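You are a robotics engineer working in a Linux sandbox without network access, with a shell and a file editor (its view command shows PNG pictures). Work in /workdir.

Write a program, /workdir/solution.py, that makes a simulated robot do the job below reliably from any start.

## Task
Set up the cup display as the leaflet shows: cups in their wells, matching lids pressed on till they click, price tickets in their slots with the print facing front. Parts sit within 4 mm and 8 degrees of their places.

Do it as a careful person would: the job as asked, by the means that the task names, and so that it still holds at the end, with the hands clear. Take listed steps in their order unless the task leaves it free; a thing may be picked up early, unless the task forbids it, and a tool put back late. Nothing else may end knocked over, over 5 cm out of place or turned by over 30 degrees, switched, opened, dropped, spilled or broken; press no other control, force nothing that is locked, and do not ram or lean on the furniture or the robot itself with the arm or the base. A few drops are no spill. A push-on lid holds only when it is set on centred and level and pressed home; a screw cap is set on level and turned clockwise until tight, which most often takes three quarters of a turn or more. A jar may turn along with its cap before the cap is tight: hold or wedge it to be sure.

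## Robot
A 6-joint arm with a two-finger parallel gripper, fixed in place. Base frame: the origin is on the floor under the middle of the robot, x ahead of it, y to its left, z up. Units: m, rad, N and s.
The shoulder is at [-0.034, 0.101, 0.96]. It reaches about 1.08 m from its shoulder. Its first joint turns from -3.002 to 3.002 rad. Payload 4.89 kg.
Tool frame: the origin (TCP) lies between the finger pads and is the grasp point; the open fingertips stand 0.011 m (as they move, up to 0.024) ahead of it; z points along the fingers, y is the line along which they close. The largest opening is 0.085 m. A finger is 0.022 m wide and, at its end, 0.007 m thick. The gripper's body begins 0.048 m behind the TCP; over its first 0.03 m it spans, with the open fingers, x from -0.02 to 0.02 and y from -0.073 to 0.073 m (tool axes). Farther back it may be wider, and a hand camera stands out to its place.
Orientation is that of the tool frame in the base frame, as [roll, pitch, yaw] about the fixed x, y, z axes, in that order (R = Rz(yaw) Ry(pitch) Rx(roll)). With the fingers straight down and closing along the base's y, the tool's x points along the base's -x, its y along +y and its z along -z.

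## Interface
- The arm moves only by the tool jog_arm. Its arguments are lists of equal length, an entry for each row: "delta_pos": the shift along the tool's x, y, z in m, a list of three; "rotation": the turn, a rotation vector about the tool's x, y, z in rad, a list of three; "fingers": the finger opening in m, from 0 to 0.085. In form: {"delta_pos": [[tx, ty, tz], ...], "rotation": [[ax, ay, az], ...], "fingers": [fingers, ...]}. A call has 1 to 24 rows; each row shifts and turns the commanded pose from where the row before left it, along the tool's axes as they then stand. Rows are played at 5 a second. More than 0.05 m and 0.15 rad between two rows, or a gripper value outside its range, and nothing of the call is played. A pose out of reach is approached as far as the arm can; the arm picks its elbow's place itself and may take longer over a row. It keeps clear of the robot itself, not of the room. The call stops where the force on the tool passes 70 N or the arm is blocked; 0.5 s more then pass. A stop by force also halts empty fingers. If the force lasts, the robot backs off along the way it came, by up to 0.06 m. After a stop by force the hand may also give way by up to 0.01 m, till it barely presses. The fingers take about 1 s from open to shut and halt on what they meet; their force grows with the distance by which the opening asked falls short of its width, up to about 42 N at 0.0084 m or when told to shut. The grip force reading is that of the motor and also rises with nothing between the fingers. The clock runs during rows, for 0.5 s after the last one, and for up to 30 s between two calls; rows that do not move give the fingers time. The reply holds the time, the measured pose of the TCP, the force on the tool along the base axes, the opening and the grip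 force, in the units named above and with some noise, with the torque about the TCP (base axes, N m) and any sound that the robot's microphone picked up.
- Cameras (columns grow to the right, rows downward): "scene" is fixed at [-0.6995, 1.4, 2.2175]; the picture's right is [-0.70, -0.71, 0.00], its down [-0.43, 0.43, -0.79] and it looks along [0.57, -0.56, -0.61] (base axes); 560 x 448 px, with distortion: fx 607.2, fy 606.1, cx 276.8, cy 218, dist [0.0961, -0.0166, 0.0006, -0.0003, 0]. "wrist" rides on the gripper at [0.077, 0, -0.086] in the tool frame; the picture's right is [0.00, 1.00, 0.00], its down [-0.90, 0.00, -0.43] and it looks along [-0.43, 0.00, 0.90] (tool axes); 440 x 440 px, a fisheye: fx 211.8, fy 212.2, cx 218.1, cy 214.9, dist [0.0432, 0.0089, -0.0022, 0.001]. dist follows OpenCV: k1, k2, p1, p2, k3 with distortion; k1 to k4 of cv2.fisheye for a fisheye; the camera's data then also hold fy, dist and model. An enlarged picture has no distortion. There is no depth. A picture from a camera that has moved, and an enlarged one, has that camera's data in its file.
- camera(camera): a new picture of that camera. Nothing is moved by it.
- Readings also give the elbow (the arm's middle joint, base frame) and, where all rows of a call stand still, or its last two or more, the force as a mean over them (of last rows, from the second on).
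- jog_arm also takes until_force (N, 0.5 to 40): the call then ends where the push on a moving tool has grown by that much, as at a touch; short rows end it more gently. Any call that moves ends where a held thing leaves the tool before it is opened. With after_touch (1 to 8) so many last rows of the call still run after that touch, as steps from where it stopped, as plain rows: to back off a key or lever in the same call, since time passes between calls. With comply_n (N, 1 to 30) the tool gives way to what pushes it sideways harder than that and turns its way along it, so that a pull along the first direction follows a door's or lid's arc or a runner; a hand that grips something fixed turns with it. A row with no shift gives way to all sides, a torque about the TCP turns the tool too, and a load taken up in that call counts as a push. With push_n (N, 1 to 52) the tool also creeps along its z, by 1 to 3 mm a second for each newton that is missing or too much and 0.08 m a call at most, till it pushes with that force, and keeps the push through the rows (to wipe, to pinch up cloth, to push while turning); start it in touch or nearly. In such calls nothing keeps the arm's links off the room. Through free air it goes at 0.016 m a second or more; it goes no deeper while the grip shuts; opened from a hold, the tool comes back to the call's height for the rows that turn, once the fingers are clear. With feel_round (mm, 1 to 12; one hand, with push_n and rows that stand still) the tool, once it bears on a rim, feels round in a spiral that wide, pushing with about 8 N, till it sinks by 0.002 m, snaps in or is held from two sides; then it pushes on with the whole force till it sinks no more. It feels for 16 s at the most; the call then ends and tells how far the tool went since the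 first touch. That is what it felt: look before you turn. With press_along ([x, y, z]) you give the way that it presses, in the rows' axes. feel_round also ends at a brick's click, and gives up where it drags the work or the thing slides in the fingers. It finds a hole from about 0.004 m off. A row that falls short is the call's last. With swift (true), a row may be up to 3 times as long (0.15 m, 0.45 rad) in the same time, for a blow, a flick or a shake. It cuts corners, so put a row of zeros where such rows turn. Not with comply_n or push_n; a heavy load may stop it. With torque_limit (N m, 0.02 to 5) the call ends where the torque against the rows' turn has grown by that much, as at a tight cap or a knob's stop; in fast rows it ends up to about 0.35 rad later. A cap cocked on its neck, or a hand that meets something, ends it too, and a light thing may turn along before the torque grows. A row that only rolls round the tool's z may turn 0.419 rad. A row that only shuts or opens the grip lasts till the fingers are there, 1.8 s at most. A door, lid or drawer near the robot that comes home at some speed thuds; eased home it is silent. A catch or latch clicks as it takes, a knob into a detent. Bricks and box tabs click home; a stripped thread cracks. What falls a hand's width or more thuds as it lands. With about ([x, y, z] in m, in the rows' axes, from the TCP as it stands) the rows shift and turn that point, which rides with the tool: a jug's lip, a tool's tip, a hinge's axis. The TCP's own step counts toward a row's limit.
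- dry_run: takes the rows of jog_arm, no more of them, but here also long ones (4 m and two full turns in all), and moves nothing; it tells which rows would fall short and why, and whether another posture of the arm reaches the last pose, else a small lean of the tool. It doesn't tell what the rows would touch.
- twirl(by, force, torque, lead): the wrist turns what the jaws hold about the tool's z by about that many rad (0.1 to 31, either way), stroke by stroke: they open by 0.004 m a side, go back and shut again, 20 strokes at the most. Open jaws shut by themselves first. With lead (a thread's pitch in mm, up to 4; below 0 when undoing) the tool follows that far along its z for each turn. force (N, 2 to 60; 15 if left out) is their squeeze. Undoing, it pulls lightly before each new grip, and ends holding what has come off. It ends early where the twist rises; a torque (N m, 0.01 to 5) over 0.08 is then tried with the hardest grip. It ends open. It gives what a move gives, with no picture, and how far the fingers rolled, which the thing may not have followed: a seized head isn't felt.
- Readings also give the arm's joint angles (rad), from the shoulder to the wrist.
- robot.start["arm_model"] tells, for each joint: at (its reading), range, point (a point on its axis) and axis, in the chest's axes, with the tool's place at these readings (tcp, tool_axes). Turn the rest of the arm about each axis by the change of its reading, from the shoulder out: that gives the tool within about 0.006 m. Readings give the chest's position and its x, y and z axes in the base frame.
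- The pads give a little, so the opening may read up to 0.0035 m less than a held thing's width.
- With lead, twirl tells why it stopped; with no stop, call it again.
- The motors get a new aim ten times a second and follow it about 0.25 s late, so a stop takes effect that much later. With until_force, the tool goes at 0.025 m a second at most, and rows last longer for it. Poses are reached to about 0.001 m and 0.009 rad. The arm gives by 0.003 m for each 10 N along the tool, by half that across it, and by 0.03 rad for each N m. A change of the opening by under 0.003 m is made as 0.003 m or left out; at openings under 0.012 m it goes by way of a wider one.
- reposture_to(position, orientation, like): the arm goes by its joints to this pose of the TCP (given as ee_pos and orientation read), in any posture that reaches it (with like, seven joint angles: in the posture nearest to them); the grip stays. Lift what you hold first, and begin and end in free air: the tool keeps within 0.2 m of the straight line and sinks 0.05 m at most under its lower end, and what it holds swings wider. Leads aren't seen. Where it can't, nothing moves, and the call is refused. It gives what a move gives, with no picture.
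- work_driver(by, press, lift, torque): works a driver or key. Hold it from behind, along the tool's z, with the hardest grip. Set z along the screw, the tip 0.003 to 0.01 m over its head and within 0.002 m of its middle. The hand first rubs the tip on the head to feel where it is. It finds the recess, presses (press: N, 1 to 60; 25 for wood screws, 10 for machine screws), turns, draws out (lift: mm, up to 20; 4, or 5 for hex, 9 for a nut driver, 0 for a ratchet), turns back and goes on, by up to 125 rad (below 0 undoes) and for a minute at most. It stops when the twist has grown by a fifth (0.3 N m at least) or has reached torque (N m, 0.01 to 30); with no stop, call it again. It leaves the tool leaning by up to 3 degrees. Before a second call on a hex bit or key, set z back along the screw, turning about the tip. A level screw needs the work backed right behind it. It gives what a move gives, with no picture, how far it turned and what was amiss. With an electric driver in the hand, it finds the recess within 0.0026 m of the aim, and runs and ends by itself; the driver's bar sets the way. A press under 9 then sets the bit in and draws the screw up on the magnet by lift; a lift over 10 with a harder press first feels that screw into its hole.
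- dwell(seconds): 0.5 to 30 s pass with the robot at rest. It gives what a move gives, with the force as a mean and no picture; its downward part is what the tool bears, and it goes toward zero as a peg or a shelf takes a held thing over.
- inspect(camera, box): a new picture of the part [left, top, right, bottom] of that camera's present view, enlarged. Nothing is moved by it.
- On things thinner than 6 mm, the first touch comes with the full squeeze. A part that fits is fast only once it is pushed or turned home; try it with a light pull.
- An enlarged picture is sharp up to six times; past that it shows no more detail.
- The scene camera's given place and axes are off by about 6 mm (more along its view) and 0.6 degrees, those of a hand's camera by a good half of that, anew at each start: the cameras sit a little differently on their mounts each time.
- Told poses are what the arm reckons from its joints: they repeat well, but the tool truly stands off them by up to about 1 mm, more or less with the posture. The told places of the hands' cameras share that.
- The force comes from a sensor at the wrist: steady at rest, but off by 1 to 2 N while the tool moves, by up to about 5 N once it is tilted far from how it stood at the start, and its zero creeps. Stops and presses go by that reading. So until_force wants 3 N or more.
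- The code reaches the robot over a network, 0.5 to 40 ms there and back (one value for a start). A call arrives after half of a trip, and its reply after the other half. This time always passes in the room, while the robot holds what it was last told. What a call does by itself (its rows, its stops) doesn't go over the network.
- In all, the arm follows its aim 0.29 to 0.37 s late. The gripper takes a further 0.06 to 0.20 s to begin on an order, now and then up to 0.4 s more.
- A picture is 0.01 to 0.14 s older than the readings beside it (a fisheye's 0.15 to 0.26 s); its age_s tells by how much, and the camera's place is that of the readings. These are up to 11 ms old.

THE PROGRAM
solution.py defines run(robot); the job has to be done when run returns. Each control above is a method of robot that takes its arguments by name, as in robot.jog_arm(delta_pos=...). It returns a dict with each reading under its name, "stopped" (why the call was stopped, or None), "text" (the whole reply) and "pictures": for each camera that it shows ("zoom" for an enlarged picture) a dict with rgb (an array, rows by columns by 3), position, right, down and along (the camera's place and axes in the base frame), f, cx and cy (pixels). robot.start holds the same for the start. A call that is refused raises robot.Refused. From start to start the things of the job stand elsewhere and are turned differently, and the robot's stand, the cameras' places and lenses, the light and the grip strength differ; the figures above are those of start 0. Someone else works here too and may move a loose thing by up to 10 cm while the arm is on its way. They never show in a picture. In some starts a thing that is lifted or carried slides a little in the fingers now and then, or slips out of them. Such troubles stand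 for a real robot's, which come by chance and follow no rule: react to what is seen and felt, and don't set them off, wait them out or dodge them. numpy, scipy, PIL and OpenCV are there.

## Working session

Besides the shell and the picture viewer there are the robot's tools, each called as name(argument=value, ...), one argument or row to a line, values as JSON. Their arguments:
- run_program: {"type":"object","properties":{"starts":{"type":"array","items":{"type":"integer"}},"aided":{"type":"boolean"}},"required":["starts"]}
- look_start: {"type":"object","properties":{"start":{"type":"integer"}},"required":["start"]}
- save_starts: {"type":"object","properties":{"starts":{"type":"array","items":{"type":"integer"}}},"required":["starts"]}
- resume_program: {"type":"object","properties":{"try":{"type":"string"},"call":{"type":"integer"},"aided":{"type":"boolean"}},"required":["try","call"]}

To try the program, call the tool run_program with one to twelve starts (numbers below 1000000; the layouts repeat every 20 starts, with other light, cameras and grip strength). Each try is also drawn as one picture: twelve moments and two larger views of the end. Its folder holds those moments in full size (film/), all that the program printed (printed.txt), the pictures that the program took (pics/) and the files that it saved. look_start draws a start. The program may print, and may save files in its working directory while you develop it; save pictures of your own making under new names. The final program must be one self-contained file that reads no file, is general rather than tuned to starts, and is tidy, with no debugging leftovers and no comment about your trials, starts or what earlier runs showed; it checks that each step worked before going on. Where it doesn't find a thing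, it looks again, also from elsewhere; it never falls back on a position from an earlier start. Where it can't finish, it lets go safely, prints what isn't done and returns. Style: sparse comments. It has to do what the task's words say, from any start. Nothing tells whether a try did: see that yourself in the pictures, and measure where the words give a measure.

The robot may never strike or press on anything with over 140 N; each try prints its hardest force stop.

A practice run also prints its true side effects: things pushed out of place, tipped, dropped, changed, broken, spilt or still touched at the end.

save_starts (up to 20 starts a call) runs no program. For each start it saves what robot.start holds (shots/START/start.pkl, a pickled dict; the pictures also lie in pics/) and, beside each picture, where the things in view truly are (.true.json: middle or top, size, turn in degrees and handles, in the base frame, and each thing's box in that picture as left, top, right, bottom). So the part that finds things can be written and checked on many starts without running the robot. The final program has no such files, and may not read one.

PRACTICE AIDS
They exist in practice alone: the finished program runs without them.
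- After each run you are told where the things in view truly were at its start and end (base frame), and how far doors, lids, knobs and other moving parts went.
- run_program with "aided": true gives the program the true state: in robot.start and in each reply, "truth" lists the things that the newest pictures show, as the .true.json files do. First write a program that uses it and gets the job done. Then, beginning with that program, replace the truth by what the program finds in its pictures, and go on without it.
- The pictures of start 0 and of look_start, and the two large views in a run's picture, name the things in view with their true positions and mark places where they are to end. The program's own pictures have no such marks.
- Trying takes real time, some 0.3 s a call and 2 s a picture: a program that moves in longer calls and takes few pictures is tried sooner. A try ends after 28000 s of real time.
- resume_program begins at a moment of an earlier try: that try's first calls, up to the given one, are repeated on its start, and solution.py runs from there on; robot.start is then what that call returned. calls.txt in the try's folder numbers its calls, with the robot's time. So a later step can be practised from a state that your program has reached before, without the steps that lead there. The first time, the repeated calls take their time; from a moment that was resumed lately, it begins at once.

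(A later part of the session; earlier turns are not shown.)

```bash
cd /workdir && cat src/c_arm.py src/d_table.py
```

```text
def heading_of(R):
    """Splits the hand's axes into a yaw and what is left of the turn from pointing straight down."""
    x, y, z, w = Rotation.from_matrix(R @ FINGERS_DOWN).as_quat()
    yaw = wrap(2 * np.arctan2(z, w))
    return yaw, turn_vector(turn(-UP * yaw) @ R @ FINGERS_DOWN)


def between(a, b, share):
    """A pose on the way from a to b; the wrist never turns through its rear."""
    (yaw_a, lean_a), (yaw_b, lean_b) = heading_of(a.R), heading_of(b.R)
    axes = turn(UP * (yaw_a + share * (yaw_b - yaw_a))) @ turn(lean_a + share * (lean_b - lean_a)) @ FINGERS_DOWN
    return Pose(a.p + share * (b.p - a.p), axes)


class Arm:
    """Moves to absolute poses. Rows count from the commanded pose, which is estimated from the readings."""

    UNSURE = np.diag([0.002] * 3 + [0.005] * 3) ** 2
    SCATTER = np.diag([0.0003] * 3 + [0.0012] * 3) ** 2

    def __init__(self, robot):
        self.robot, self.reply = robot, robot.start
        self.aim, self.doubt = self.pose, self.UNSURE.copy()
        self.fingers = WIDE_OPEN
        self.sounds = []
        model = robot.start["arm_model"]
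        joints = np.array(model["point"]) + robot.start["chest position"]
        across, approach = np.array(model["axis"][1]), np.array(model["axis"][6])
        tcp = np.array(model["tcp"]) + robot.start["chest position"]

        def in_plane(v):
            return np.linalg.norm(v - (v @ across) * across)

        self.shoulder = joints[0]
        self.stretch = in_plane(joints[3] - joints[1]) + in_plane(joints[4] - joints[3])
        self.tool_length = (tcp - joints[5]) @ approach
        wrist = tcp - approach * self.tool_length
        self.wrist_link, self.sidestep = np.linalg.norm(wrist - joints[5]), (wrist - joints[0]) @ across

    @property
    def pose(self):
        return Pose(np.array(self.reply["ee_pos"]), Rotation.from_euler("xyz", self.reply["orientation"]).as_matrix())

    @property
    def opening(self):
        return self.reply["opening"]

    def call(self, control, **arguments):
        try:
            return getattr(self.robot, control)(**arguments)
        except self.robot.Refused as refusal:
            raise Trouble(f"the robot refused: {refusal}") from refusal

    def reaches(self, pose):
        wrist = pose.p - pose.R[:, 2] * self.tool_length - self.shoulder
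        radius = np.linalg.norm(wrist[:2])
        if radius < 0.25:
            return False
        bearing = np.arctan2(wrist[1], wrist[0]) - np.arcsin(self.sidestep / radius)
        across = np.array([-np.sin(bearing), np.cos(bearing), 0])
        forearm_end = wrist - self.wrist_link * unit(np.cross(pose.R[:, 2], across)) - self.sidestep * across
        yaw = heading_of(pose.R)[0]
        return (np.linalg.norm(forearm_end) < self.stretch - 0.012 and abs(yaw - bearing) < 2.75 and abs(yaw) < 2.9
                and abs(pose.R[:, 2] @ across) < 0.92)

    def move(self, *goals, fingers=None, step=0.045, rest=0, free=True, **options):
        """Goes through the goals in straight lines. Gives the reason if the move was stopped."""
        self.fingers = self.fingers if fingers is None else float(np.clip(fingers, 0, WIDE_OPEN))
        path = [self.aim]
        for goal in goals:
            start = path[-1]
            (yaw_a, lean_a), (yaw_b, lean_b) = heading_of(start.R), heading_of(goal.R)
            angle = abs(yaw_b - yaw_a) + np.linalg.norm(lean_b - lean_a)
            count = int(np.ceil(max(np.linalg.norm(goal.p - start.p) / step, angle / 0.14) - 1e-6))
            path += [start] * (count > 0 and len(path) > 1) + [between(start, goal, (i + 1) / count) for i in range(count)]
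        path += [path[-1]] * max(rest, 2 - len(path))
        for first in range(0, len(path) - 1, 24):
            leg = path[first:first + 25]
            rows = [a.inverse @ b for a, b in zip(leg, leg[1:])]
            self.reply = self.call("jog_arm", delta_pos=[row.p.tolist() for row in rows],
                                   rotation=[turn_vector(row.R).tolist() for row in rows],
                                   fingers=[self.fingers] * len(rows), **options)
            if self.reply.get("heard"):
                self.sounds.append(str(self.reply["heard"]))
            if self.reply["stopped"]:
                self._note_stop(leg, "until_force" in options)
                return self.reply["stopped"]
        self._note_arrival(path[-1], free)
        return None

    def _note_stop(self, leg, expected):
        way = leg[-1].p - leg[0].p
        if expected and np.linalg.norm(way) > 1e-4:
            way = unit(way)
            on_line = leg[0].p + way * ((self.pose.p - leg[0].p) @ way)
            if np.linalg.norm(on_line - self.pose.p) < 0.002 and np.allclose(leg[0].R, leg[-1].R, atol=0.003):
                self.aim = Pose(on_line, leg[-1].R)
                self.doubt[:3, :3] += np.outer(way, way) * 0.002 ** 2
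                return
        self.aim, self.doubt = self.pose, self.UNSURE.copy()

    def _note_arrival(self, goal, free):
        carry = np.eye(6)
        carry[:3, 3:] = np.cross(np.eye(3), goal.p - self.aim.p).T
        self.doubt = carry @ self.doubt @ carry.T + self.SCATTER * 0.01
        self.aim = goal
        if free:
            error = goal.twist_to(self.pose)
            if error @ np.linalg.solve(self.doubt + self.SCATTER, error) > 30:
                self.doubt += self.UNSURE
            gain = self.doubt @ np.linalg.inv(self.doubt + self.SCATTER)
            self.aim, self.doubt = goal.nudged(gain @ error), (np.eye(6) - gain) @ self.doubt

    def centre_over(self, goal, tolerance=0.0005):
        """Corrects the tool's place in free air until it stands over the goal."""
        for _ in range(2):
            error = (goal.p - self.pose.p) * [1, 1, 0]
            if np.linalg.norm(error) < tolerance or self.move(self.aim.shifted(0.8 * error), rest=1):
                break

    def feel(self, shift, force, step=0.002):
        """Moves until it meets this force; says whether it did."""
        return bool(self.move(self.aim.shifted(shift), step=step, until_force=force, free=False))

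    def grip(self, opening, rows=3):
        self.move(fingers=opening, rest=rows, free=False)

    def rise(self, height):
        self.move(self.aim.shifted(UP * height), step=0.012, rest=2)


@dataclass
class Block:
    """An obstacle: a rounded oblong standing on the board. A loose one may have been moved since it was seen."""
    pose: Pose
    half: tuple
    radius: float
    top: float
    loose: bool = False

    def distance(self, points):
        local = abs(self.pose.inverse(points)[..., :2]) - self.half
        return np.linalg.norm(np.maximum(local, 0), axis=-1) + np.minimum(local.max(-1), 0) - self.radius


@dataclass
class Grasp:
    hand: Pose
    in_hand: Pose
    width: float
    by_edges: bool
    touches_down: bool
    cost: float
    goal: Pose = None
    final: bool = False

    @property
    def thin(self):
        return self.width == TICKET[0]

    @property
    def wide(self):
        """The opening on the way down to the part."""
        return self.width + (0.010 if self.by_edges else 0.012 if self.thin else 0.014)

    @property
    def slack(self):
        """The opening that lets the part go."""
        return self.width + (0.0045 if self.thin else 0.008 if self.by_edges else 0.012)

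    @property
    def tight(self):
        """The opening asked while holding; a ticket's edges get only a light squeeze."""
        return max(self.width - (0.004 if self.by_edges else 0.008), 0)

    def holds_at(self, opening):
        return self.tight + 0.001 < opening < self.width + (0.0012 if self.thin else 0.004)


class Table:
    """What is known of the things on the table, and where the hand has room among them."""

    def __init__(self, arm):
        self.arm = arm
        self.stand = self.origin = None
        self.cups, self.lids, self.tickets = ([Part(kind, i) for i in range(6)] for kind in ("cup", "lid", "ticket"))
        self.parts = self.cups + self.lids + self.tickets
        self.clutter = []

    @property
    def board(self):
        return USUAL_BOARD_HEIGHT if self.stand is None else self.stand.p[2]

    @property
    def facing(self):
        """The heading that looks square at the stand from the robot's side."""
        return wrap(2 * self.stand.yaw) / 2

    @property
    def empty_wells(self):
        return [cup.index for cup in self.cups if not cup.placed]

    @property
    def held(self):
        return next((part for part in self.parts if part.in_hand is not None), None)

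    def move_stand(self, stand):
        for part in self.parts:
            if part.placed:
                part.pose = stand @ self.stand.inverse @ part.pose
        self.stand = stand
        if not any(part.home for part in self.parts):
            self.origin = upright(stand.p, self.facing)

    def place_of(self, part):
        if part.kind == "ticket":
            return self.stand @ upright([SLOT_X, row_y(part.index), LOWER_TIER - SLOT_DEPTH + part.height / 2])
        cup = self.cups[part.index]
        well = self.stand @ upright([0, row_y(part.index), UPPER_TIER - WELL_DEPTH + cup.height / 2])
        if part.kind == "cup":
            return well
        rim = (cup.pose or well)(UP * cup.height / 2)
        return Pose(np.r_[rim[:2], well.p[2] + cup.height / 2 + LID_ABOVE_RIM - LID_HEIGHT / 2], self.stand.R)

    def in_place(self, part, pose):
        place = self.place_of(part)
        error = place.twist_to(pose)
        angle = np.linalg.norm(error[3:]) if part.kind == "ticket" else pose.tilt
        return np.linalg.norm(error[:3]) < 0.003 and angle < np.radians(6)

    def fixtures(self):
        """The stand's two tiers, then the rack."""
        tiers = [Block(self.stand @ upright([(a + b) / 2, 0, 0]), ((b - a) / 2, HALF_LENGTH), 0, self.board + top)
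                 for a, b, top in ((FRONT, STEP_X, LOWER_TIER), (STEP_X, BACK, UPPER_TIER))]
        return tiers + [Block(upright(ticket.home.p, ticket.home.yaw), (RACK_HALF_WIDTH, 0.042), 0, self.board + RACK_TOP)
                        for ticket in self.tickets if ticket.home]

    def level_at(self, point):
        return max([self.board] + [block.top for block in self.fixtures() if block.distance(point) < -0.003])

    def on_stand(self, point):
        return any(tier.distance(point) < 0 for tier in self.fixtures()[:2])

    def blocks(self, skip=None):
        if self.stand is None:
            return []
        leaflet = Block(self.origin @ upright([0.3, 0, 0]), (0.15, 0.19), 0, self.board + 0.28)
        blocks = self.fixtures() + [leaflet] + self.clutter
        for part in self.parts:
            if part.pose is None or part is skip or part.in_hand is not None:
                continue
            points = part.pose(part.points)
            if part.kind != "ticket" and abs(part.pose.R[2, 2]) > 0.98:
                blocks.append(Block(upright(part.pose.p), (0, 0), part.radius, points[:, 2].max(), not part.placed))
            else:
                centre, size, angle = cv2.minAreaRect(points[:, :2].astype(np.float32))
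                blocks.append(Block(upright([*centre, 0], np.radians(angle)), np.array(size) / 2, 0, points[:, 2].max()))
        return blocks

    def allows(self, hand):
        """Whether the arm reaches this pose, with the hand within the work area and so off the walls."""
        return self.arm.reaches(hand) and abs(self.origin.inverse(hand(hand_cloud(85)))[:, 1]).max() < WORK_HALF_WIDTH

    def room(self, hand, opening, blocks, ground=np.inf):
        """The least sideways room round the hand as it comes down to this pose; -1 where it cannot get there."""
        cloud = hand_cloud(round(opening * 1000))
        points = hand(cloud)
        if (points[:, 2] < min(self.board, ground) + np.where(cloud[:, 2] < -0.04, 0.008, -0.002)).any():
            return -1
        if not (self.allows(hand) and self.arm.reaches(hand.shifted(UP * 0.06))):
            return -1
        lowest = points[:, 2].min()
        return min([0.05] + [block.distance(points[points[:, 2] < block.top + 0.003]).min() for block in blocks
                             if block.top + 0.003 > lowest and block.distance(hand.p) < 0.3])

    def safe_height(self, start, goal, fingers):
        """How high the TCP has to be for the hand and its load to pass over everything on the way."""
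        clouds = [hand_cloud(round(opening * 1000))[::3] for opening in (self.arm.opening, fingers)]
        cloud = np.vstack(clouds + ([self.held.in_hand(self.held.points)] if self.held else []))
        angle = abs(heading_of(goal.R)[0] - heading_of(start.R)[0]) + np.linalg.norm(turn_vector(start.R.T @ goal.R))
        count = 1 + int(np.ceil(np.linalg.norm(goal.p - start.p) / 0.02 + angle / 0.2))
        way = [between(start, goal, share) for share in np.linspace(0, 1, count)]
        points = np.vstack([pose(cloud) - UP * pose.p[2] for pose in way])
        heights = [self.board - points[:, 2].min()]
        for block in self.blocks():
            near = block.distance(points) < (0.11 if block.loose else 0.02)
            heights.append(block.top - points[near, 2].min(initial=np.inf))
        return max(heights) + 0.013

    def travel(self, goal, fingers=None):
        """Goes up, across above everything near the way, and down to the goal."""
        arm, start = self.arm, self.arm.aim
        fingers = arm.fingers if fingers is None or self.held else fingers
        straight = np.linalg.norm((goal.p - start.p)[:2]) < 0.004 and np.allclose(goal.R, start.R, atol=0.05)
        height = 0 if straight else self.safe_height(start, goal, fingers)
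        raised = [pose.shifted(UP * max(height - pose.p[2], 0)) for pose in (start, goal)]
        stop = None
        if fingers != arm.fingers and height > start.p[2] + 0.002:
            stop = arm.move(raised[0], step=0.03)
        stop = stop or arm.move(*raised, goal, fingers=fingers, rest=2, step=0.035 if self.held else 0.045)
        if stop:
            raise Trouble(f"the way was cut short: {stop}")

    def holds(self, part, pose):
        """Where a part can be held: its frame, the closing line, width, point between the pads, depth and cost."""
        if part.kind != "ticket":
            axis = pose.R[:, 2]
            spots = [(part.height / 2, 0.017, 0), (part.height / 2, 0.011, 1)] if part.kind == "cup" else [(0, 0.0025, 0)]
            for across in ring(1, 0, 36) @ self.stand.R.T:
                if abs(across @ axis) < 0.1:
                    across = unit(across - (across @ axis) * axis)
                    frame = Pose(pose.p, np.stack([across, np.cross(axis, across), axis], 1))
                    yield from ((frame, across, 2 * part.radius, pose(UP * z), depth, cost) for z, depth, cost in spots)
            return
        for sign in (1, -1):
            if pose.R[2, 2] > 0.8:
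                for depth, cost in ((0.012, 0), (0.008, 0.4)):
                    yield pose, sign * pose.R[:, 0], TICKET[0], pose(UP * part.height / 2), depth, cost
            for line, along in ((1, 2), (2, 1)):
                for offset in (-0.01, 0, 0.01) if abs(pose.R[2, line]) < 0.4 else ():
                    yield pose, sign * pose.R[:, line], TICKET[line], pose.p + offset * pose.R[:, along], 0.008, 4 + 20 * abs(offset)

    def grasps(self, part, pose):
        bottom = max(pose(part.points)[:, 2].min(), part.floor)
        for frame, across, width, point, depth, cost in self.holds(part, pose):
            by_edges = part.kind == "ticket" and width > TICKET[0]
            down = unit(across * across[2] - UP)
            for lean in LEANS:
                x, z = np.array([[np.cos(lean), np.sin(lean)], [-np.sin(lean), np.cos(lean)]]) @ [np.cross(across, down), down]
                spare = point[2] - bottom - (0 if by_edges else 0.002) - PAD_HALF_WIDTH * abs(x[2]) - width / 2 * abs(across[2])
                if by_edges and spare < 0:
                    corner = point - UP * (point[2] - bottom - width / 2 * abs(across[2]))
                    tip = corner + x * PAD_HALF_WIDTH * np.sign(x[2]) * (abs(lean) > 0.05)
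                elif spare > -0.002:
                    tip = point + z * min(depth, spare / -z[2])
                else:
                    continue
                hand = Pose(tip - z * tip_reach(width), np.stack([x, across, z], 1))
                yield Grasp(hand, hand.inverse @ frame, width, by_edges, by_edges and spare < -z[2] * depth, cost)

    def best_grasp(self, part, goals, heading, least_room):
        """The grasp and goal with room round the hand at both ends that need the least turning and leaning."""
        def effort(hand, wanted):
            yaw, lean = np.arctan2(-hand.R[0, 1], hand.R[1, 1]), np.arccos(np.clip(-hand.R[2, 2], -1, 1))
            return 0.3 * abs(wrap(yaw - wanted)) + 0.3 * (abs(yaw) > 1.8) + 2 * lean * (1 + lean)

        def strain(hand, opening, blocks, least):
            room = self.room(hand, opening, blocks, bottom)
            return 150 * max(0.01 - room, 0) + 1000 * max(0.002 - room, 0) if room > least else np.inf

        blocks = self.blocks(part)
        bottom = part.pose(part.points)[:, 2].min()
        beside = [block for block in blocks if block.top > bottom + 0.002]
        usual = self.facing - np.pi / 2
        grasps = [replace(grasp, cost=grasp.cost + effort(grasp.hand, usual if heading is None else heading))
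                  for grasp in self.grasps(part, part.pose)]
        best, best_cost = None, np.inf
        for grasp in sorted(grasps, key=lambda grasp: grasp.cost):
            if grasp.cost >= best_cost:
                break
            cost = grasp.cost + strain(grasp.hand, grasp.wide, beside, least_room)
            for goal in goals:
                hand = goal @ grasp.in_hand.inverse
                total = cost + effort(hand, usual)
                if total < best_cost:
                    total += strain(hand, grasp.slack, blocks, -0.001)
                    if total < best_cost:
                        best, best_cost = replace(grasp, goal=goal), total
        return best

    def free_spots(self, part):
        """Places on the board that cups or lids have left, the roomiest and nearest first."""
        blocks = self.blocks(part)
        spots = [np.r_[other.home.p[:2], self.board] for other in self.cups + self.lids if other.home]
        rooms = [min(block.distance(spot) for block in blocks) for spot in spots]
        scores = [min(room, 0.07) - 0.1 * np.linalg.norm(spot[:2]) for room, spot in zip(rooms, spots)]
        return [spots[i] for i in np.argsort(scores)[::-1] if rooms[i] > part.radius + 0.008][:3]

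    def stages(self, part):
        """Where a part may be brought next, best first: its place, or a free spot to lie more handily."""
        place = self.place_of(part)
        if part.kind != "ticket":
            yield True, [place, place @ upright(np.zeros(3), np.pi)]
        elif part.pose.R[2, 0] < 0.5:
            yield True, [place]
        blocks = self.blocks(part)
        print_up, toppling, print_down = (turn([0, angle, 0]) for angle in (np.pi / 2, 0.2, -np.pi / 2))
        ways = {"cup": [[np.eye(3)], [turn([0, 1.46, 0])]], "lid": [[np.eye(3)]],
                "ticket": [[print_up], [toppling, toppling @ turn([np.pi, 0, 0])], [print_down]]}[part.kind]
        for attitudes in ways:
            goals = [part.resting(spot, turn(UP * yaw) @ axes) for spot in self.free_spots(part)
                     for yaw in np.arange(8) * np.pi / 4 for axes in attitudes]
            yield False, [goal for goal in goals if abs(goal.R[2, 2]) > 0.5 or self.can_raise(goal, blocks)]

    def can_raise(self, pose, blocks):
        """Whether a hand that leans far over has room to take a lying part from the side of its top."""
        axes = hand_axes(np.arctan2(pose.R[1, 2], pose.R[0, 2]), -1.0)
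        return self.room(Pose(pose.p - axes[:, 2] * 0.035, axes), 0.06, blocks) > 0.015

    def plan(self, part, heading, least_room):
        for final, goals in self.stages(part):
            grasp = self.best_grasp(part, goals, heading, least_room) if goals else None
            if grasp:
                return replace(grasp, final=final)
        raise Trouble("the hand has no room to take it")

    def parking(self, part, opening):
        """A pose in which the held part can be put down, or None."""
        blocks = self.blocks()
        poses = [part.home] if part.kind == "ticket" and part.home else []
        poses += [part.resting(spot, (self.arm.pose @ part.in_hand).R) for spot in self.free_spots(part)]
        return next((pose for pose in poses if self.room(pose @ part.in_hand.inverse, opening, blocks) > 0), None)
```

```bash
cd /workdir && cat src/e_scout.py
```

```text
class Scout:
    """Takes the hand's camera about and keeps what is known of the table up to date."""

    def __init__(self, table):
        self.table, self.arm = table, table.arm
        self.lens = View(self.arm.reply["pictures"]["wrist"])
        self.told_camera = self.arm.pose.inverse @ self.lens.told
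        self.mount, self.white = np.zeros(6), np.ones(3)

    @property
    def camera_in_hand(self):
        return self.told_camera @ Pose(self.mount[:3], turn(self.mount[3:]))

    def view_of(self, picture):
        return View(picture, self.mount, self.arm.pose, self.arm.opening, self.white)

    def zoom(self, point, half):
        """An enlarged picture that reaches this far round the point."""
        local = (self.arm.pose @ self.camera_in_hand).inverse(point)
        reach = np.arctan(half / np.linalg.norm(local)) * self.lens.focal[0] * 1.05
        middle = np.clip(self.lens.project_local(local), reach, self.lens.size - reach)
        box = np.clip(np.r_[middle - reach, middle + reach], 0, np.tile(self.lens.size, 2))
        reply = self.arm.call("inspect", camera="wrist", box=[int(round(v)) for v in box])
        return self.view_of(reply["pictures"]["zoom"])

    def look(self, point, half, askew, distance, slant, lean):
        """Looks at the point from about this heading, distance and slant, as near as reach and room allow."""
        yaw = self.table.facing + askew
        outward = wrap(np.arctan2(point[1], point[0]) - yaw)
        changes = product((0, 0.25, 0.5, 1), (0, 0.15, -0.15, 0.3, -0.3), (0, 0.03, 0.06, 0.12))
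        for share, tilt, farther in sorted(changes, key=lambda c: c[0] * abs(outward) + abs(c[1]) + 5 * c[2]):
            axes = hand_axes(yaw + share * outward, lean + tilt)
            sight = hand_axes(yaw + share * outward, slant + tilt)[:, 2]
            hand = Pose(point - sight * (distance + farther) - axes @ self.camera_in_hand.p, axes)
            if self.table.allows(hand) and self.table.safe_height(hand, hand, WIDE_OPEN) < hand.p[2]:
                self.table.travel(hand, WIDE_OPEN)
                return self.zoom(point, half)
        raise Trouble("there is no place to look from")

    def overview(self, x, y, askew=0.0):
        slant, lean = (0.15, 0.0) if askew else (0.5, 0.25)
        return self.look(self.table.origin([x, y, 0]), 0.2, askew, 0.33, slant, lean)

    def in_front(self, view, skip=None):
        """The known parts that stand before the camera."""
        return [part for part in self.table.parts if part is not skip and part.pose is not None
                and (part.pose.p - view.camera.p) @ view.camera.R[:, 2] > 0.05]

    def cover(self, view, skip=None, point=None):
        """Where the hand and the known parts stand in the picture; with a point, only the parts nearer than it."""
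        depth = np.inf if point is None else np.linalg.norm(point - view.camera.p)
        solids = [part.pose(part.points) for part in self.in_front(view, skip)
                  if np.linalg.norm(part.pose.p - view.camera.p) < depth
                  and not (skip and skip.kind == "lid" and part is self.table.cups[skip.index])]
        return view.hand_mask | view.silhouette(*solids, grow=4)

    # The stand

    def spot_stand(self):
        """Finds the stand roughly, in a wide picture from one place after another."""
        table = self.table
        for x, y in ((0.60, 0.05), (0.66, 0.3), (0.66, -0.2), (0.45, 0.05), (0.45, 0.4), (0.45, -0.35)):
            table.travel(Pose(np.array([x, y, table.board + 0.34]), hand_axes(0, 0.25)), WIDE_OPEN)
            view = self.view_of(self.arm.call("camera", camera="wrist")["pictures"]["wrist"])
            stand = find_white_oblong(view, table.board, table.empty_wells)
            if stand is not None:
                return stand
        raise Trouble("the stand was not found")

    def measure_stand(self, calibrate):
        """Fits the stand, and the camera's mount if asked, to four close views; says whether that worked."""
        table, views, hidden = self.table, [], []
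        for y, side, lean in ((0.1, 1, 0.3), (-0.08, 1, 0.0), (-0.1, -1, 0.3), (0.08, -1, 0.0)):
            slant = lean + (0.05 if table.held else 0.3)
            views.append(self.look(table.stand([-0.02, y, UPPER_TIER]), 0.11, side * np.pi / 2, 0.24, slant, lean))
            if table.held:
                table.held.pose = self.arm.pose @ table.held.in_hand
            hidden.append(self.cover(views[-1]))
        views.append(self.overview(-0.06, 0))
        hidden.append(self.cover(views[-1]))
        wells = table.empty_wells
        leads = [slide_stand(view, table.stand, wells, mask) for view, mask in zip(views, hidden)]
        stand, mount, support = fit_stand(views, table.stand, self.mount, (6, 9, 5, 3, 2), calibrate, wells, hidden, leads)
        if support < 0.6:
            return False
        table.move_stand(stand)
        if calibrate:
            self.mount, self.white = mount, white_of(views, stand)
        return True

    def find_stand(self, calibrate=False):
        if self.table.stand is not None and self.measure_stand(calibrate):
            return
        for _ in range(2):
            self.table.move_stand(self.spot_stand())
            if self.measure_stand(calibrate):
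                return
        raise Trouble("the stand could not be measured")

    def sees_stand(self, view):
        """Whether the view bears out that the stand is where it was."""
        stand = self.table.stand
        local, at, normals, found = match_stand(view, stand, 5, self.table.empty_wells, self.cover(view))
        if len(local) < 12:
            return True
        errors = abs(((view.project(stand(local)) - at) * normals).sum(1)) / view.scale(stand(local.mean(0)))
        return (found & (errors < 0.0008)).mean() > 0.4

    # The parts

    def survey(self):
        self.find_stand(calibrate=True)
        views = [self.overview(-0.06, -0.32)]
        views += [self.look(self.table.origin([-0.15, y, 0.02]), 0.11, 0, 0.25, 0.7, 0.3) for y in (-0.13, 0, 0.13)]
        views.append(self.overview(-0.06, 0.32))
        for part in self.table.parts:
            self.recognise(part, views)
        for view in views:
            self.note_clutter(view)

    def board_scale(self, view):
        return view.scale(view.on_level(view.size / 2, self.table.board))

    def unexplained(self, view, parts):
        """The pixels on which none of these parts lies."""
        solids = [part.pose(part.points) for part in parts]
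        return view.silhouette(*solids, grow=int(self.board_scale(view) * 0.003) + 1) == 0

    def strays(self, view, part):
        """The blobs of the part's colour that no other known part accounts for."""
        alike = [other for other in self.in_front(view, part) if abs(wrap(np.radians(HUES[other.index] - HUES[part.index]))) < 0.9]
        return view.blobs((view.labels == part.index) & self.unexplained(view, alike), self.board_scale(view))

    def note_clutter(self, view):
        """Coloured things that are no known part become obstacles."""
        table, scale = self.table, self.board_scale(view)
        table.clutter = [block for block in table.clutter
                         if not view.inside(view.project(block.pose.p), block.radius * view.scale(block.pose.p))]
        mask = ((view.labels >= 0) & self.unexplained(view, self.in_front(view))).astype(np.uint8)
        for blob in view.blobs(cv2.morphologyEx(mask, cv2.MORPH_OPEN, disc(scale * 0.01)), scale):
            points = view.on_level(cv2.findNonZero(blob)[:, 0].astype(float), table.board + 0.03)
            centre, radius = cv2.minEnclosingCircle(points[:, :2].astype(np.float32))
            middle = np.r_[centre, table.board + 0.03]
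            if 0.012 < radius < 0.06 and not table.on_stand(middle):
                table.clutter.append(Block(upright(middle), (0, 0), radius + 0.008, table.board + 0.062, True))

    def recognise(self, part, views):
        """Looks among the stray blobs for the part standing upright on the board or in the rack."""
        table = self.table
        in_rack = part.kind == "ticket"
        part.floor = table.board + RACK_TOP if in_rack else -np.inf
        height = table.board + part.height / 2 + RACK_FLOOR * in_rack
        yaws = table.facing + np.radians(np.arange(-90, 90, 10)) if in_rack else [0]
        best, best_score = None, 0.5
        for view in views:
            for blob in self.strays(view, part):
                reach, middle = blob_extent(blob), view.on_level(blob_middle(blob), height)
                poses = [centred_on(view, part, upright(middle, yaw), reach) for yaw in yaws]
                costs = misfit(view, part, poses, reach)
                if costs.min() > 1.3 or table.on_stand(middle):
                    continue
                pixels = np.clip(0.003 * view.scale(middle), 3, 10)
                fit = fit_part(part, poses[costs.argmin()], [view], (0.005, 0.005, 0.0004, 0.002, 0.002, 0.1),
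                               reaches=(pixels, pixels * 0.7, 2.5, 2, 2))
                score = fit.support + 0.35 - 0.7 * misfit(view, part, [fit.pose], reach)[0]
                if score > best_score and fit.shown > 0.25 and coloured(view, part, fit.pose):
                    best, best_score = (fit.pose, view), score
        if best is None:
            return False
        part.pose = read_print(part, best[0], [best[1]], upright_only=True) if in_rack else best[0]
        part.home = part.home or part.pose
        return True

    def locate(self, part, point):
        """Looks closely from two sides for the part near the point, however it lies."""
        table = self.table
        views = [self.look(point, 0.07, askew, 0.24, 0.6, 0.25) for askew in (0.7, -0.7)]
        if self.recognise(part, views):
            return True
        place = table.place_of(part)
        guesses = [place] if np.linalg.norm(place.p - point) < 0.04 else []
        blobs = [min(self.strays(view, part), default=None,
                     key=lambda blob: np.linalg.norm(blob_middle(blob) - view.project(point))) for view in views]
        middle, miss = point, np.inf
        if all(blob is not None for blob in blobs):
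            middle, miss = triangulate(views, [blob_middle(blob) for blob in blobs])
        level = table.level_at(middle)
        part.floor = level if level > table.board else -np.inf
        if miss < 0.02 and abs(middle[2] - table.board - 0.04) < 0.07:
            guesses += likely_poses(part, views, blobs, middle)
        hidden = [self.cover(view, part, middle) for view in views]
        poses = [fit_part(part, guess, views, [0.005] * 3 + [0.2] * 3, hidden=hidden, reaches=(12, 8, 5, 3, 2, 2)).pose
                 for guess in guesses]
        fits = [Fit(pose, support_of(part, pose, views, hidden), 1) for pose in poses
                if any(coloured(view, part, pose, mask) for view, mask in zip(views, hidden))]
        fits = [fit for fit in fits if fit.support > LEAST_SUPPORT[part.kind]]
        if fits:
            pose = max(fits, key=lambda fit: fit.support).pose
            part.pose = levelled(part, read_print(part, pose, views) if part.kind == "ticket" else pose, level)
        return bool(fits)

    def search(self, part):
        """Looks for a part whose place is not known: round where it was last seen, then all over the table."""
        table = self.table
        place = table.place_of(part).p
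        last = place if part.last_seen is None else part.last_seen
        if part.last_seen is not None and np.linalg.norm(last - place) < 0.04 and self.locate(part, place):
            return
        near = table.origin.inverse(last)[:2]
        spots = sorted(product((-0.12, 0.1), (-0.38, -0.13, 0.13, 0.38)), key=lambda spot: np.linalg.norm(spot - near))
        tried = []
        for spot, askew in [(near, 0), (near, -np.pi / 2), *product(spots, [0]), *product(spots, [-np.pi / 2])]:
            try:
                view = self.overview(*spot, askew)
                points = [view.on_level(blob_middle(blob), table.board + 0.015) for blob in self.strays(view, part)]
                found = self.recognise(part, [view])
                for point in sorted(points, key=lambda point: np.linalg.norm(point - last))[:3]:
                    if not found and sum(np.linalg.norm(point - other) < 0.03 for other in tried) < 2:
                        tried.append(point)
                        found = self.locate(part, point)
            except Trouble:
                continue
            if found:
                self.note_clutter(view)
                return
        raise Trouble("it was not found")

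    def confirm(self, part, trusted):
        """Measures a resting part from where the hand is; says whether it is there."""
        view = self.zoom(part.pose.p, 0.045 if part.kind == "ticket" else 0.075)
        for attempt in range(2):
            standing = part.kind == "ticket" and part.pose.R[2, 2] > 0.8
            spread = (0.004, 0.004, 0.0004, 0.003, 0.05 if standing else 0.003, 0.05)
            fit = fit_part(part, part.pose, [view], spread, part.pose.R if standing else np.eye(3),
                           hidden=[self.cover(view, part, part.pose.p)], reaches=(9, 6, 4, 2.5, 2))
            if fit.support > (0.5 if coloured(view, part, fit.pose) else 0.85):
                part.pose = fit.pose
                if part.kind != "ticket":
                    self.note_clutter(view)
                return True
            if trusted and coloured(view, part, part.pose):
                return True
            if attempt or part.kind == "ticket" or not self.recognise(part, [view]):
                return False

    def front_view(self, y, half):
        return self.look(self.table.stand([-0.05, y, 0.035]), half, 0, 0.15 + half, 0.85, 0.45)

    def seated(self, part, view):
        """Whether the view shows the part in its place."""
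        table = self.table
        place = table.place_of(part)
        part.floor = table.level_at(place.p)
        spread = (0.001, 0.003, 0.003, 0.1, 0.03, 0.02) if part.kind == "ticket" else (0.002, 0.002, 0.001, 0.02, 0.02, 0.002)
        fit = fit_outline(part, place, [view], spread, place.R, hidden=[self.cover(view, part, place.p)],
                          reaches=(10, 7, 4, 2.5, 2), by_colour=part.kind == "ticket")
        pose = read_print(part, fit.pose, [view]) if part.kind == "ticket" else fit.pose
        if fit.support > LEAST_SUPPORT[part.kind] and coloured(view, part, pose) and table.in_place(part, pose):
            part.pose = pose
            return True
        return False
```

```bash
cd /workdir && cat src/f_job.py
```

```text
# By kind: how deep a part goes in, the force that tells of a touch, the step of the search, and how short it may stop.
SEATING = {"cup": (WELL_DEPTH, 3, (0.0012, 0.0012), 0.0025),
           "lid": (LID_HEIGHT - LID_ABOVE_RIM, 3, (0.001, 0.001), 0.002),
           "ticket": (SLOT_DEPTH, 4, (0.0005, 0.0008), 0.003)}
SEARCH = [(0, 0), (1, 0), (-1, 0), (0, 0), (0, 1), (0, -1), (1.4, 1.4), (-1.4, -1.4), (1.4, -1.4), (-1.4, 1.4)]


class Job:
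    def __init__(self, robot):
        self.arm = Arm(robot)
        self.table = Table(self.arm)
        self.scout = Scout(self.table)
        self.grasp = None
        self.failures = Counter()

    def pick(self, part, least_room):
        """Takes the part up, unless it turns out to be in its place already; says whether it did."""
        table, heading, searched = self.table, None, False
        for _ in range(7):
            if part.pose is None:
                self.scout.search(part)
                searched = True
                if table.in_place(part, part.pose):
                    return False
            planned = table.plan(part, heading, least_room)
            hand, opening = planned.hand, planned.wide + 0.016
            rise = max(0.06 if part.height < 0.02 else 0.045, table.safe_height(hand, hand, opening) - hand.p[2])
            table.travel(hand.shifted(UP * rise), opening)
            if not self.scout.confirm(part, searched):
                part.forget()
                continue
            heading = heading_of(hand.R)[0]
            self.grasp = table.plan(part, heading, least_room)
            change = hand.twist_to(self.grasp.hand)
            if np.linalg.norm(change[:3]) > 0.006 or np.linalg.norm(change[3:]) > 0.15:
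                continue
            if self.close_on(self.grasp, rise):
                middle = self.arm.pose.inverse(part.pose.p)
                part.in_hand, part.floor = Pose(middle * [1, 0, 1], self.grasp.in_hand.R), -np.inf
                return True
            self.arm.move(self.grasp.hand.shifted(UP * rise), step=0.012)
            point = part.pose.p
            part.forget()
            searched = self.scout.locate(part, point)
        raise Trouble("it could not be taken")

    def close_on(self, grasp, rise):
        """Comes down round the part and shuts the fingers; says whether they hold it."""
        arm, hand = self.arm, grasp.hand
        arm.move(hand.shifted(UP * (rise - 0.008)), fingers=grasp.wide, step=0.004)
        if arm.move(hand.shifted(UP * 0.004 * grasp.touches_down), step=0.005, until_force=5):
            return False
        if grasp.touches_down:
            arm.feel(-UP * 0.01, 3, step=0.001)
            arm.move(arm.aim.shifted(hand.R[2, 2] * UP * (tip_reach(grasp.wide) - tip_reach(grasp.width))), rest=1)
        elif np.linalg.norm(arm.pose.p - hand.p) > 0.0009:
            arm.move(hand, rest=1)
        arm.grip(grasp.tight, rows=4)
        if grasp.holds_at(arm.opening):
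            return True
        arm.grip(grasp.wide)
        return False

    def carry(self, part, pose):
        self.table.travel(pose @ part.in_hand.inverse)

    def weigh_grip(self, part):
        """Measures how the held part lies in the hand; gives the view and whether the measure can be trusted."""
        hand = self.arm.pose
        part.pose = hand @ part.in_hand
        if not self.grasp.holds_at(self.arm.opening):
            raise Trouble("it has left the fingers")
        view = self.scout.zoom(part.pose.p, 0.05)
        if self.grasp.thin:
            shift = ticket_shift(view, part.pose)
            pose = part.pose if shift is None else part.pose @ upright(shift)
            trusted = shift is not None and abs(shift[1]) < 0.0013
        else:
            fit = fit_outline(part, part.pose, [view], (0.001, 0.0007, 0.0007, 0.01, 0.015, 0.005), hand.R)
            loose = fit_outline(part, part.pose, [view], (0.005, 0.0007, 0.005, 0.02, 0.2, 0.005), hand.R,
                                reaches=(16, 12, 8, 5, 3, 2, 2))
            fit = loose if loose.support > fit.support + 0.08 else fit
            pose, trusted = fit.pose if fit.support > 0.4 else part.pose, True
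        part.in_hand, part.pose = hand.inverse @ pose, pose
        return view, trusted

    def square_up(self, part):
        """Stands a ticket that has slid in the fingers on the tier before its slot, and grips it afresh."""
        arm, table = self.arm, self.table
        part.in_hand = self.grasp.in_hand
        standing = table.place_of(part).shifted(table.stand.R @ [-0.009, 0, SLOT_DEPTH])
        hand = standing @ part.in_hand.inverse
        self.carry(part, standing.shifted(UP * 0.016))
        if not arm.feel(-UP * 0.026, 3):
            raise Trouble("it meets nothing")
        arm.move(hand.shifted(UP * max(arm.aim.p[2] - hand.p[2] - 0.004, 0)), fingers=self.grasp.slack, rest=2, free=False)
        arm.move(hand, step=0.002, until_force=4)
        arm.grip(self.grasp.tight)

    def sink(self, part, goal, depth, force):
        """Lowers the held part from this far above the goal; gives how far short of it the part stopped."""
        arm = self.arm
        above = goal.shifted(UP * depth) @ part.in_hand.inverse
        if self.table.room(goal @ part.in_hand.inverse, self.grasp.slack, self.table.blocks()) < -0.002:
            raise Trouble("the hand has no room to put it in")
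        if not arm.move(Pose(np.r_[above.p[:2], arm.aim.p[2]], above.R)) and not arm.move(above, step=0.004, until_force=force):
            arm.centre_over(above)
            if not arm.feel(-UP * (depth + 0.006), force):
                if part.kind == "lid":
                    self.table.cups[part.index].forget()
                raise Trouble("it meets nothing")
        if not self.grasp.holds_at(arm.opening):
            raise Trouble("it has left the fingers")
        return (arm.pose @ part.in_hand).p[2] - goal.p[2]

    def insert(self, part):
        table, arm = self.table, self.arm
        depth, force, step, slack = SEATING[part.kind]
        turned = table.place_of(part).inverse @ self.grasp.goal
        stand_checks = 2

        def hover():
            self.carry(part, (table.place_of(part) @ turned).shifted(UP * (depth + 0.016)))
            return self.weigh_grip(part)

        for count, offset in enumerate(SEARCH):
            view, trusted = hover()
            if stand_checks and not self.scout.sees_stand(view):
                stand_checks -= 1
                self.scout.find_stand()
                view, trusted = hover()
            if self.grasp.thin and (not trusted or count == 3):
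                self.square_up(part)
                hover()
            arm.sounds.clear()
            goal = (table.place_of(part) @ turned).shifted(table.stand.R @ np.r_[np.multiply(offset, step), 0])
            if self.sink(part, goal, depth + 0.003, force) < slack:
                break
            arm.rise(0.008)
        else:
            raise Trouble("it does not go in")
        if part.kind == "lid":
            resting = arm.aim
            arm.feel(-UP * 0.009, 16, step=0.0015)
            arm.move(resting.shifted(-UP * 0.001), rest=1, free=False)
        self.let_go(part)

    def let_go(self, part):
        part.pose, part.in_hand = self.arm.pose @ part.in_hand, None
        self.arm.grip(self.grasp.slack)
        self.arm.rise(0.04)

    def set_down(self, part, pose):
        self.carry(part, pose.shifted(UP * 0.025))
        self.weigh_grip(part)
        self.carry(part, pose.shifted(UP * 0.02))
        self.arm.feel(-UP * 0.035, 3)
        self.let_go(part)
        part.forget()

    def press_home(self, lid):
        """Presses on a lid with the fingertips till it clicks."""
        arm, table = self.arm, self.table
        hand = Pose(lid.pose(UP * LID_HEIGHT / 2) + UP * (tip_reach(0.02) + 0.004), hand_axes(table.facing - np.pi / 2))
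        for force in (22, 28):
            if any("snap" in sound or "click" in sound for sound in arm.sounds):
                break
            table.travel(hand.shifted(UP * 0.015), 0.02)
            arm.move(hand, step=0.01)
            arm.feel(-UP * 0.022, force)
            arm.move(hand.shifted(UP * 0.03), step=0.012, rest=1)

    def check(self, part):
        place = self.table.place_of(part)
        view = self.scout.front_view(row_y(part.index), 0.05) if part.kind == "ticket" else self.scout.zoom(place.p, 0.045)
        if not self.scout.seated(part, view):
            part.forget()
            raise Trouble("it does not sit in its place")

    def install(self, part, least_room):
        for _ in range(5):
            if not self.pick(part, least_room):
                self.arm.sounds.clear()
                break
            if self.grasp.final:
                self.insert(part)
                self.check(part)
                break
            self.set_down(part, self.grasp.goal)
        else:
            raise Trouble("it does not come to lie within the hand's reach")
        if part.kind == "lid":
            self.press_home(part)
        part.placed = True

    def free_hand(self):
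        """Puts down what the hand still holds, and clears the fingers."""
        part = self.table.held
        if part and self.grasp.holds_at(self.arm.opening):
            self.arm.rise(0.02)
            pose = self.table.parking(part, self.grasp.slack)
            with suppress(Trouble):
                if pose:
                    self.set_down(part, pose)
        if self.table.held:
            if self.grasp.holds_at(self.arm.opening):
                self.arm.feel(-UP * 0.25, 3, step=0.005)
            self.let_go(part)
            part.forget()

    def pending(self, parts):
        return [part for part in reversed(parts) if not part.placed and self.failures[part] < 8
                and (part.kind != "lid" or self.table.cups[part.index].placed)]

    def complete(self, parts):
        """Works through the parts. One that has fallen comes next; one that is hemmed in waits for the others."""
        fallen = None
        while self.pending(parts):
            part = min(self.pending(parts), key=lambda part: (part is not fallen, self.failures[part]))
            self.grasp = fallen = None
            try:
                self.install(part, 0.002 if self.failures[part] < 3 else -0.002)
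            except Trouble as trouble:
                print(f"{part.name}: {trouble}")
                self.failures[part] += 1
                fallen = self.table.held
                self.free_hand()

    def review(self):
        """Looks the display over from the front, and forgets what is no longer in place."""
        table = self.table
        for pair in ((0, 1), (2, 3), (4, 5)):
            middle = np.mean([row_y(i) for i in pair])
            view = self.scout.front_view(middle, 0.09)
            if not self.scout.sees_stand(view):
                self.scout.find_stand()
                view = self.scout.front_view(middle, 0.09)
            for part in table.lids + table.tickets:
                if part.index in pair and part.placed and not self.scout.seated(part, view):
                    part.forget()

    def work(self):
        table = self.table
        self.scout.survey()
        for reviews_left in (2, 1, 0):
            for parts in (table.cups, table.lids, table.tickets):
                self.complete(parts)
            if reviews_left:
                self.review()
            if not self.pending(table.parts):
                break

    def withdraw(self):
        self.free_hand()
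        point = self.arm.aim.p if self.table.stand is None else self.table.stand([-0.15, 0, 0.25])
        self.table.travel(Pose(point, hand_axes(0)), WIDE_OPEN)


def run(robot):
    job = Job(robot)
    for step in (job.work, job.withdraw):
        try:
            step()
        except Trouble as trouble:
            print(f"Stopped: {trouble}")
    missing = [part.name for part in job.table.parts if not part.placed]
    print("Not done: " + ", ".join(missing) if missing else "The display is set up.")
```

```bash
cd /workdir && cat src/z_debug.py build.sh ed.py dev.py replay.py summ.py; ls; ls runs
```

```text
import pickle as _pk, time as _tm, os as _os, traceback as _tb
np.set_printoptions(precision=2, suppress=True, linewidth=200)
_REC = []
_LINES = []
def _log(*a): _LINES.append(' '.join(str(x) for x in a))
_print = print
def print(*a):
    _log('>>', *a); _print(' '.join(str(x) for x in a)[:110])
class _Rec:
    def __init__(s, r): s._r = r; s.start = r.start; s.Refused = r.Refused; _REC.append(('start', {}, dict(r.start)))
    def __getattr__(s, n):
        f = getattr(s._r, n)
        def g(**kw):
            rep = f(**kw); _REC.append((n, kw, dict(rep)))
            if rep.get('stopped') and 'as much as was asked' not in rep['stopped'] or rep.get('heard'):
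                _log('   !', len(_REC) - 1, rep.get('t'), rep.get('ee_pos'), (rep.get('stopped') or '')[:60], rep.get('heard'))
            return rep
        return g
def _wrap(cls, name, fmt, before=lambda *a: None):
    f = getattr(cls, name)
    def g(self, *a, **k):
        pre = before(self, *a); n = len(_FITS)
        r = f(self, *a, **k)
        try: _log('  [%d %.0fs] %s' % (len(_REC) - 1, self.arm.reply['t'], name), fmt(self, r, pre, _FITS[n:], *a))
        except Exception as e: _log('  logerr', name, repr(e))
        return r
    setattr(cls, name, g)
_FITS = []
_fo = fit_outline
def fit_outline(*a, **k):
    f = _fo(*a, **k); _FITS.append(f); return f
_fp = fit_part
def fit_part(*a, **k):
    n = len(_FITS); f = _fp(*a, **k); _FITS[n:] = [f]; return f
_fs = fit_stand
def fit_stand(*a, **k):
    r = _fs(*a, **k); len(a[0]) > 1 and _log('     fit_stand', _ps(r[0]), 'sup %.2f' % r[2]); return r
def _tw(a, b): t = a.twist_to(b); return '%s %s' % (t[:3] * 1e3, np.degrees(t[3:]).round(1))
def _ps(p): return None if p is None else '%s %s' % (p.p * 1e3, np.degrees(turn_vector(p.R)).round(1))
def _sup(F): return [round(float(f.support), 2) for f in F]
_wrap(Scout, 'survey', lambda s, r, pre, F: '%s mount %s white %s\n' % (_ps(s.table.stand), s.mount * 1e3, s.white * 100) + ' '.join('%s:%s' % (p.name[0] + p.kind[0], None if p.pose is None else (p.pose.p[:2] * 1e3).round().astype(int)) for p in s.table.parts) + ' clutter %s' % [((b.pose.p[:2] * 1e3).round().tolist(), round(b.radius * 1e3)) for b in s.table.clutter])
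_wrap(Scout, 'confirm', lambda s, r, pre, F, p, t: '%s %s sup %s %s' % (p.name, r, _sup(F), _ps(F[-1].pose)))
_wrap(Scout, 'search', lambda s, r, pre, F, p: '%s %s' % (p.name, _ps(p.pose)))
_wrap(Scout, 'locate', lambda s, r, pre, F, p, pt: '%s at %s %s sup %s %s' % (p.name, pt * 1e3, r, _sup(F), _ps(p.pose)))
_wrap(Scout, 'sees_stand', lambda s, r, pre, F, v: r)
_wrap(Job, 'pick', lambda s, r, pre, F, p, lr: '%s w %.4f f %.0f yaw %.0f lean %.0f final %s in_hand %s' % (p.name, s.arm.opening, s.arm.reply['finger_force'], np.degrees(heading_of(s.arm.pose.R)[0]), -np.degrees(heading_of(s.arm.pose.R)[1][1]), s.grasp.final, _ps(p.in_hand)))
_wrap(Job, 'close_on', lambda s, r, pre, F, g, rise: '%s w %.4f rise %.0f' % (r, s.arm.opening, rise * 1e3))
_wrap(Job, 'weigh_grip', lambda s, r, pre, F, p: '%s w %.4f sup %s change %s' % (r[1], s.arm.opening, _sup(F), _tw(pre, p.in_hand)), lambda s, p: p.in_hand)
_wrap(Job, 'sink', lambda s, r, pre, F, p, g, *a: 'short %.1f off %s F %s' % (r * 1e3, ((s.arm.pose @ p.in_hand).p - s.table.place_of(p).p)[:2] * 1e3, s.arm.reply['contact_force']))
_wrap(Job, 'square_up', lambda s, r, pre, F, p: 'w %.4f' % s.arm.opening)
_wrap(Job, 'set_down', lambda s, r, pre, F, p, g: _ps(g))
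_wrap(Job, 'press_home', lambda s, r, pre, F, p: '%s calls %d' % (s.arm.sounds, len(_REC) - pre), lambda s, p: len(_REC))
_wrap(Scout, 'seated', lambda s, r, pre, F, p, v: '%s %s sup %.2f %s' % (p.name, r, F[-1].support, _tw(s.table.place_of(p), F[-1].pose)))
_run = run
def run(robot):
    t = _tm.process_time()
    try: _run(_Rec(robot))
    except Exception: _log(_tb.format_exc()); raise
    finally:
        _log('cpu %.1f s' % (_tm.process_time() - t))
        open('log.txt', 'w').write('\n'.join(_LINES) + '\n')
        _pk.dump(_REC, open('rec.pkl', 'wb'))

_so = support_of
def support_of(*a):
    n = len(_FITS); r = _so(*a); _FITS[n:] = [Fit(a[1], -r, 1)]; return r
_DROP = {'ticket': 0.7, 'lid': 0.0, 'cup': 0.0}
_carry = Job.carry
def _carry2(self, part, pose):
    arm, table = self.arm, self.table
    if not hasattr(self, 'rng'):
        self.rng = np.random.default_rng(int(np.asarray(arm.robot.start['pictures']['wrist']['rgb']).sum())); self.dropped = set()
    if part not in self.dropped:
        self.dropped.add(part)
        if self.rng.random() < _DROP[part.kind]:
            goal, start = pose @ part.in_hand.inverse, arm.aim
            height = table.safe_height(start, goal, arm.fingers)
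            a, b = [p.shifted(UP * max(height - p.p[2], 0)) for p in (start, goal)]
            s, tight = self.rng.uniform(-0.5, 0.9), arm.fingers
            if s < 0: arm.move(between(start, a, (s + 0.5) / 0.5), step=0.035)
            else: arm.move(a, between(a, b, s), step=0.035)
            arm.move(*([a] if s < 0 else []), between(a, b, min(max(s, 0) + 0.3, 1)), fingers=self.grasp.slack + 0.008, step=0.035, rest=2)
            arm.grip(tight)
            raise Trouble('INJECTED drop at %.2f' % s)
    _carry(self, part, pose)
Job.carry = _carry2
#!/bin/bash
cd /workdir
if [ "$1" = final ]; then cat src/[a-y]_*.py > solution.py; else cat src/[a-z]_*.py > solution.py; fi
python3 -c "import solution"
import os; os.chdir('/workdir')
H,V,A,T,S,J,Z=['src/%s.py'%n for n in 'a_head b_vision c_arm d_table e_scout f_job z_debug'.split()]
def sub(f,a,b,n=1):
    s=open(f).read(); assert s.count(a)>=1,(f,a); open(f,'w').write(s.replace(a,b) if n==0 else s.replace(a,b,n))
def between(f,a,b,new):
    s=open(f).read(); i=s.index(a); j=s.index(b,i); open(f,'w').write(s[:i]+new+s[j:])
import re,glob,os,importlib,sys,numpy as np,cv2
from rec import load
from pv import pic,sheet
src=''.join(open(f).read() for f in sorted(glob.glob('/workdir/src/[a-y]_*.py')))
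exec(compile(src,'sol','exec'),globals())
np.set_printoptions(precision=2,suppress=True,linewidth=200)
def log(run):
    f=f'/workdir/runs/{run}/log.txt'
    return open(f if os.path.exists(f) else f'/workdir/runs/{run}/printed.txt').read().splitlines()
def nums(s): return np.array(s.split(),float)
def pose_of(a,b): return Pose(nums(a)/1e3,turn(np.radians(nums(b))))
def calib(run,R=None):
    for l in log(run):
        m=re.search(r'survey \[(.*?)\] \[(.*?)\] mount \[(.*?)\] (?:hue|white \[(.*?)\])',l)
        if m:
            cal=[pose_of(m.group(1),m.group(2)),nums(m.group(3))/1e3,np.ones(3)]
            if m.group(4): cal[2]=nums(m.group(4))/100
            else:
                R=R or load(run); ins=[i for i,r in enumerate(R) if r[0]=='inspect']
                cal[2]=white_of([view_at(R,i,cal) for i in (ins[3:7] if run<'010' else ins[:5])],cal[0])
            return cal
def hand_at(R,i):
    r=R[i][2]
    while 'ee_pos' not in r: i-=1; r=R[i][2]
    return Pose(np.array(r['ee_pos']),Rotation.from_euler('xyz',r['orientation']).as_matrix()),r['opening']
def view_at(R,i,cal):
    h,o=hand_at(R,i); return View(pic(R,i),cal[1],h,o,cal[2])
def held(run,kind='ticket'):
    out=[];last=None
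    for l in log(run):
        m=re.search(r'pick (\w+) (\w+) .* in_hand \[(.*?)\] \[(.*?)\]',l)
        if m: last=(Part(m.group(2),COLOURS.index(m.group(1))),pose_of(m.group(3),m.group(4)))
        m=re.search(r'\[(\d+) \d+s\] weigh_grip',l)
        if m and last:
            if last[0].kind==kind: out.append((int(m.group(1)),)+last)
            last=None
    return out
def runs(pat): return [os.path.basename(d) for d in sorted(glob.glob('/workdir/runs/'+pat))]
PAL=np.uint8([[255,255,0],[255,0,0],[0,200,0],[255,128,0],[0,80,255],[170,0,255],[60,60,60]])
def painted(v): return PAL[v.labels]
class FakeRobot:
    Refused=RuntimeError
    def __init__(s,R): s.start=R[0][2]
def fake_job(R,cal):
    job=Job(FakeRobot(R)); job.table.stand=cal[0]; job.table.origin=upright(cal[0].p,job.table.facing); job.scout.mount=cal[1]; job.scout.white=cal[2]; return job
import sys,os,numpy as np,cv2,pickle
from rec import load
from pv import pic,sheet
class Stop(BaseException): pass
class Robot:
    class Refused(Exception): pass
    def __init__(s,R,stop): s.R=R; s.start=R[0][2]; s.i=0; s.stop=stop
    def __getattr__(s,n):
        def g(**kw):
            if s.i>=s.stop: raise Stop()
            s.i+=1
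            assert s.R[s.i][0]==n,(s.i,n,s.R[s.i][0])
            return s.R[s.i][2]
        return g
def state(run,stop):
    """the job's data after call stop, from the run's own program, put into the present code"""
    f=f'/workdir/tmp/state_{run}_{stop}.pkl'
    R=load(run)
    if not os.path.exists(f):
        ns={'__name__':'old'}; import types; m=types.ModuleType('old'); sys.modules['old']=m; ns=m.__dict__
        exec(compile(open(f'/workdir/runs/{run}/solution.py').read(),'old','exec'),ns); ns['_print']=lambda *a:None
        job=ns['Job'](Robot(R,stop))
        try: job.work()
        except Stop: pass
        P=lambda p: None if p is None else (p.p,p.R)
        t=job.table
        d=dict(stand=P(t.stand),origin=P(t.origin),mount=job.scout.mount,white=job.scout.white,
               parts=[(P(p.pose),P(p.home),p.last_seen,P(p.in_hand),p.floor,p.placed) for p in t.parts],
               clutter=[(P(b.pose),b.half,b.radius,b.top,b.loose) for b in t.clutter])
        pickle.dump(d,open(f,'wb'))
    d=pickle.load(open(f,'rb'))
    import dev as D
    Q=lambda p: None if p is None else D.Pose(*p)
    job=D.Job(D.FakeRobot(R)); t=job.table; t.stand=Q(d['stand']); t.origin=Q(d['origin']); job.scout.mount=d['mount']; job.scout.white=d['white']
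    for p,s in zip(t.parts,d['parts']): p.pose,p.home,p.last_seen,p.in_hand,p.floor,p.placed=Q(s[0]),Q(s[1]),s[2],Q(s[3]),s[4],s[5]
    t.clutter=[D.Block(Q(b[0]),*b[1:]) for b in d['clutter']]
    return job,R,[t.stand,d['mount'],d['white']]
import sys,glob,re
for f in sorted(glob.glob('/workdir/runs/%s/log.txt'%sys.argv[1])):
    print('==',f.split('/')[-2]); L=open(f).read().splitlines(); on=False
    for l in L:
        if l.startswith('>>'): on=True
        if on and not re.search(r'sees_stand True|close_on True|\] search |snap|press_home',l): print(re.sub(r' +',' ',re.sub(r'(\d\.\d)\d+ ',r'\1 ',l) if 'sup [' not in l and ' w 0' not in l else l)[:int(sys.argv[2]) if len(sys.argv)>2 else 170])
        if re.search(r'seated .* True',l): on=False
an1.py
an2.py
an3.py
an4.py
build.sh
dev.py
e1.py
e2.py
e3.py
e4.py
e5.py
e6.py
e7.py
ed.py
exp.sh
exp_base.py
lib0.py
lib1.py
mont.py
old
pics
pv.py
rec.py
replay.py
runs
shots
solution.py
src
start0
summ.py
t1.py
t10.py
t11.py
t12.py
t13.py
t14.py
t15.py
t16.py
t17.py
t18.py
t19.py
t2.py
t3.py
t4.py
t5.py
t6.py
t7.py
t8.py
t9.py
tmp
002_start1
003_start1
004_start1
005_start1
006_start1
007_start1
008_start1
008_start2
009_start10
009_start11
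009_start12
009_start13
009_start15
009_start3
009_start4
009_start5
009_start6
009_start7
009_start8
009_start9
010_start10
011_start1
012_start1
012_start8
012_start9
013_start0
013_start10
013_start14
013_start16
013_start17
013_start6
013_start8
013_start9
014_start17
014_start18
014_start19
014_start21
014_start22
014_start23
014_start24
014_start25
015_start17
015_start2
015_start3
015_start5
```

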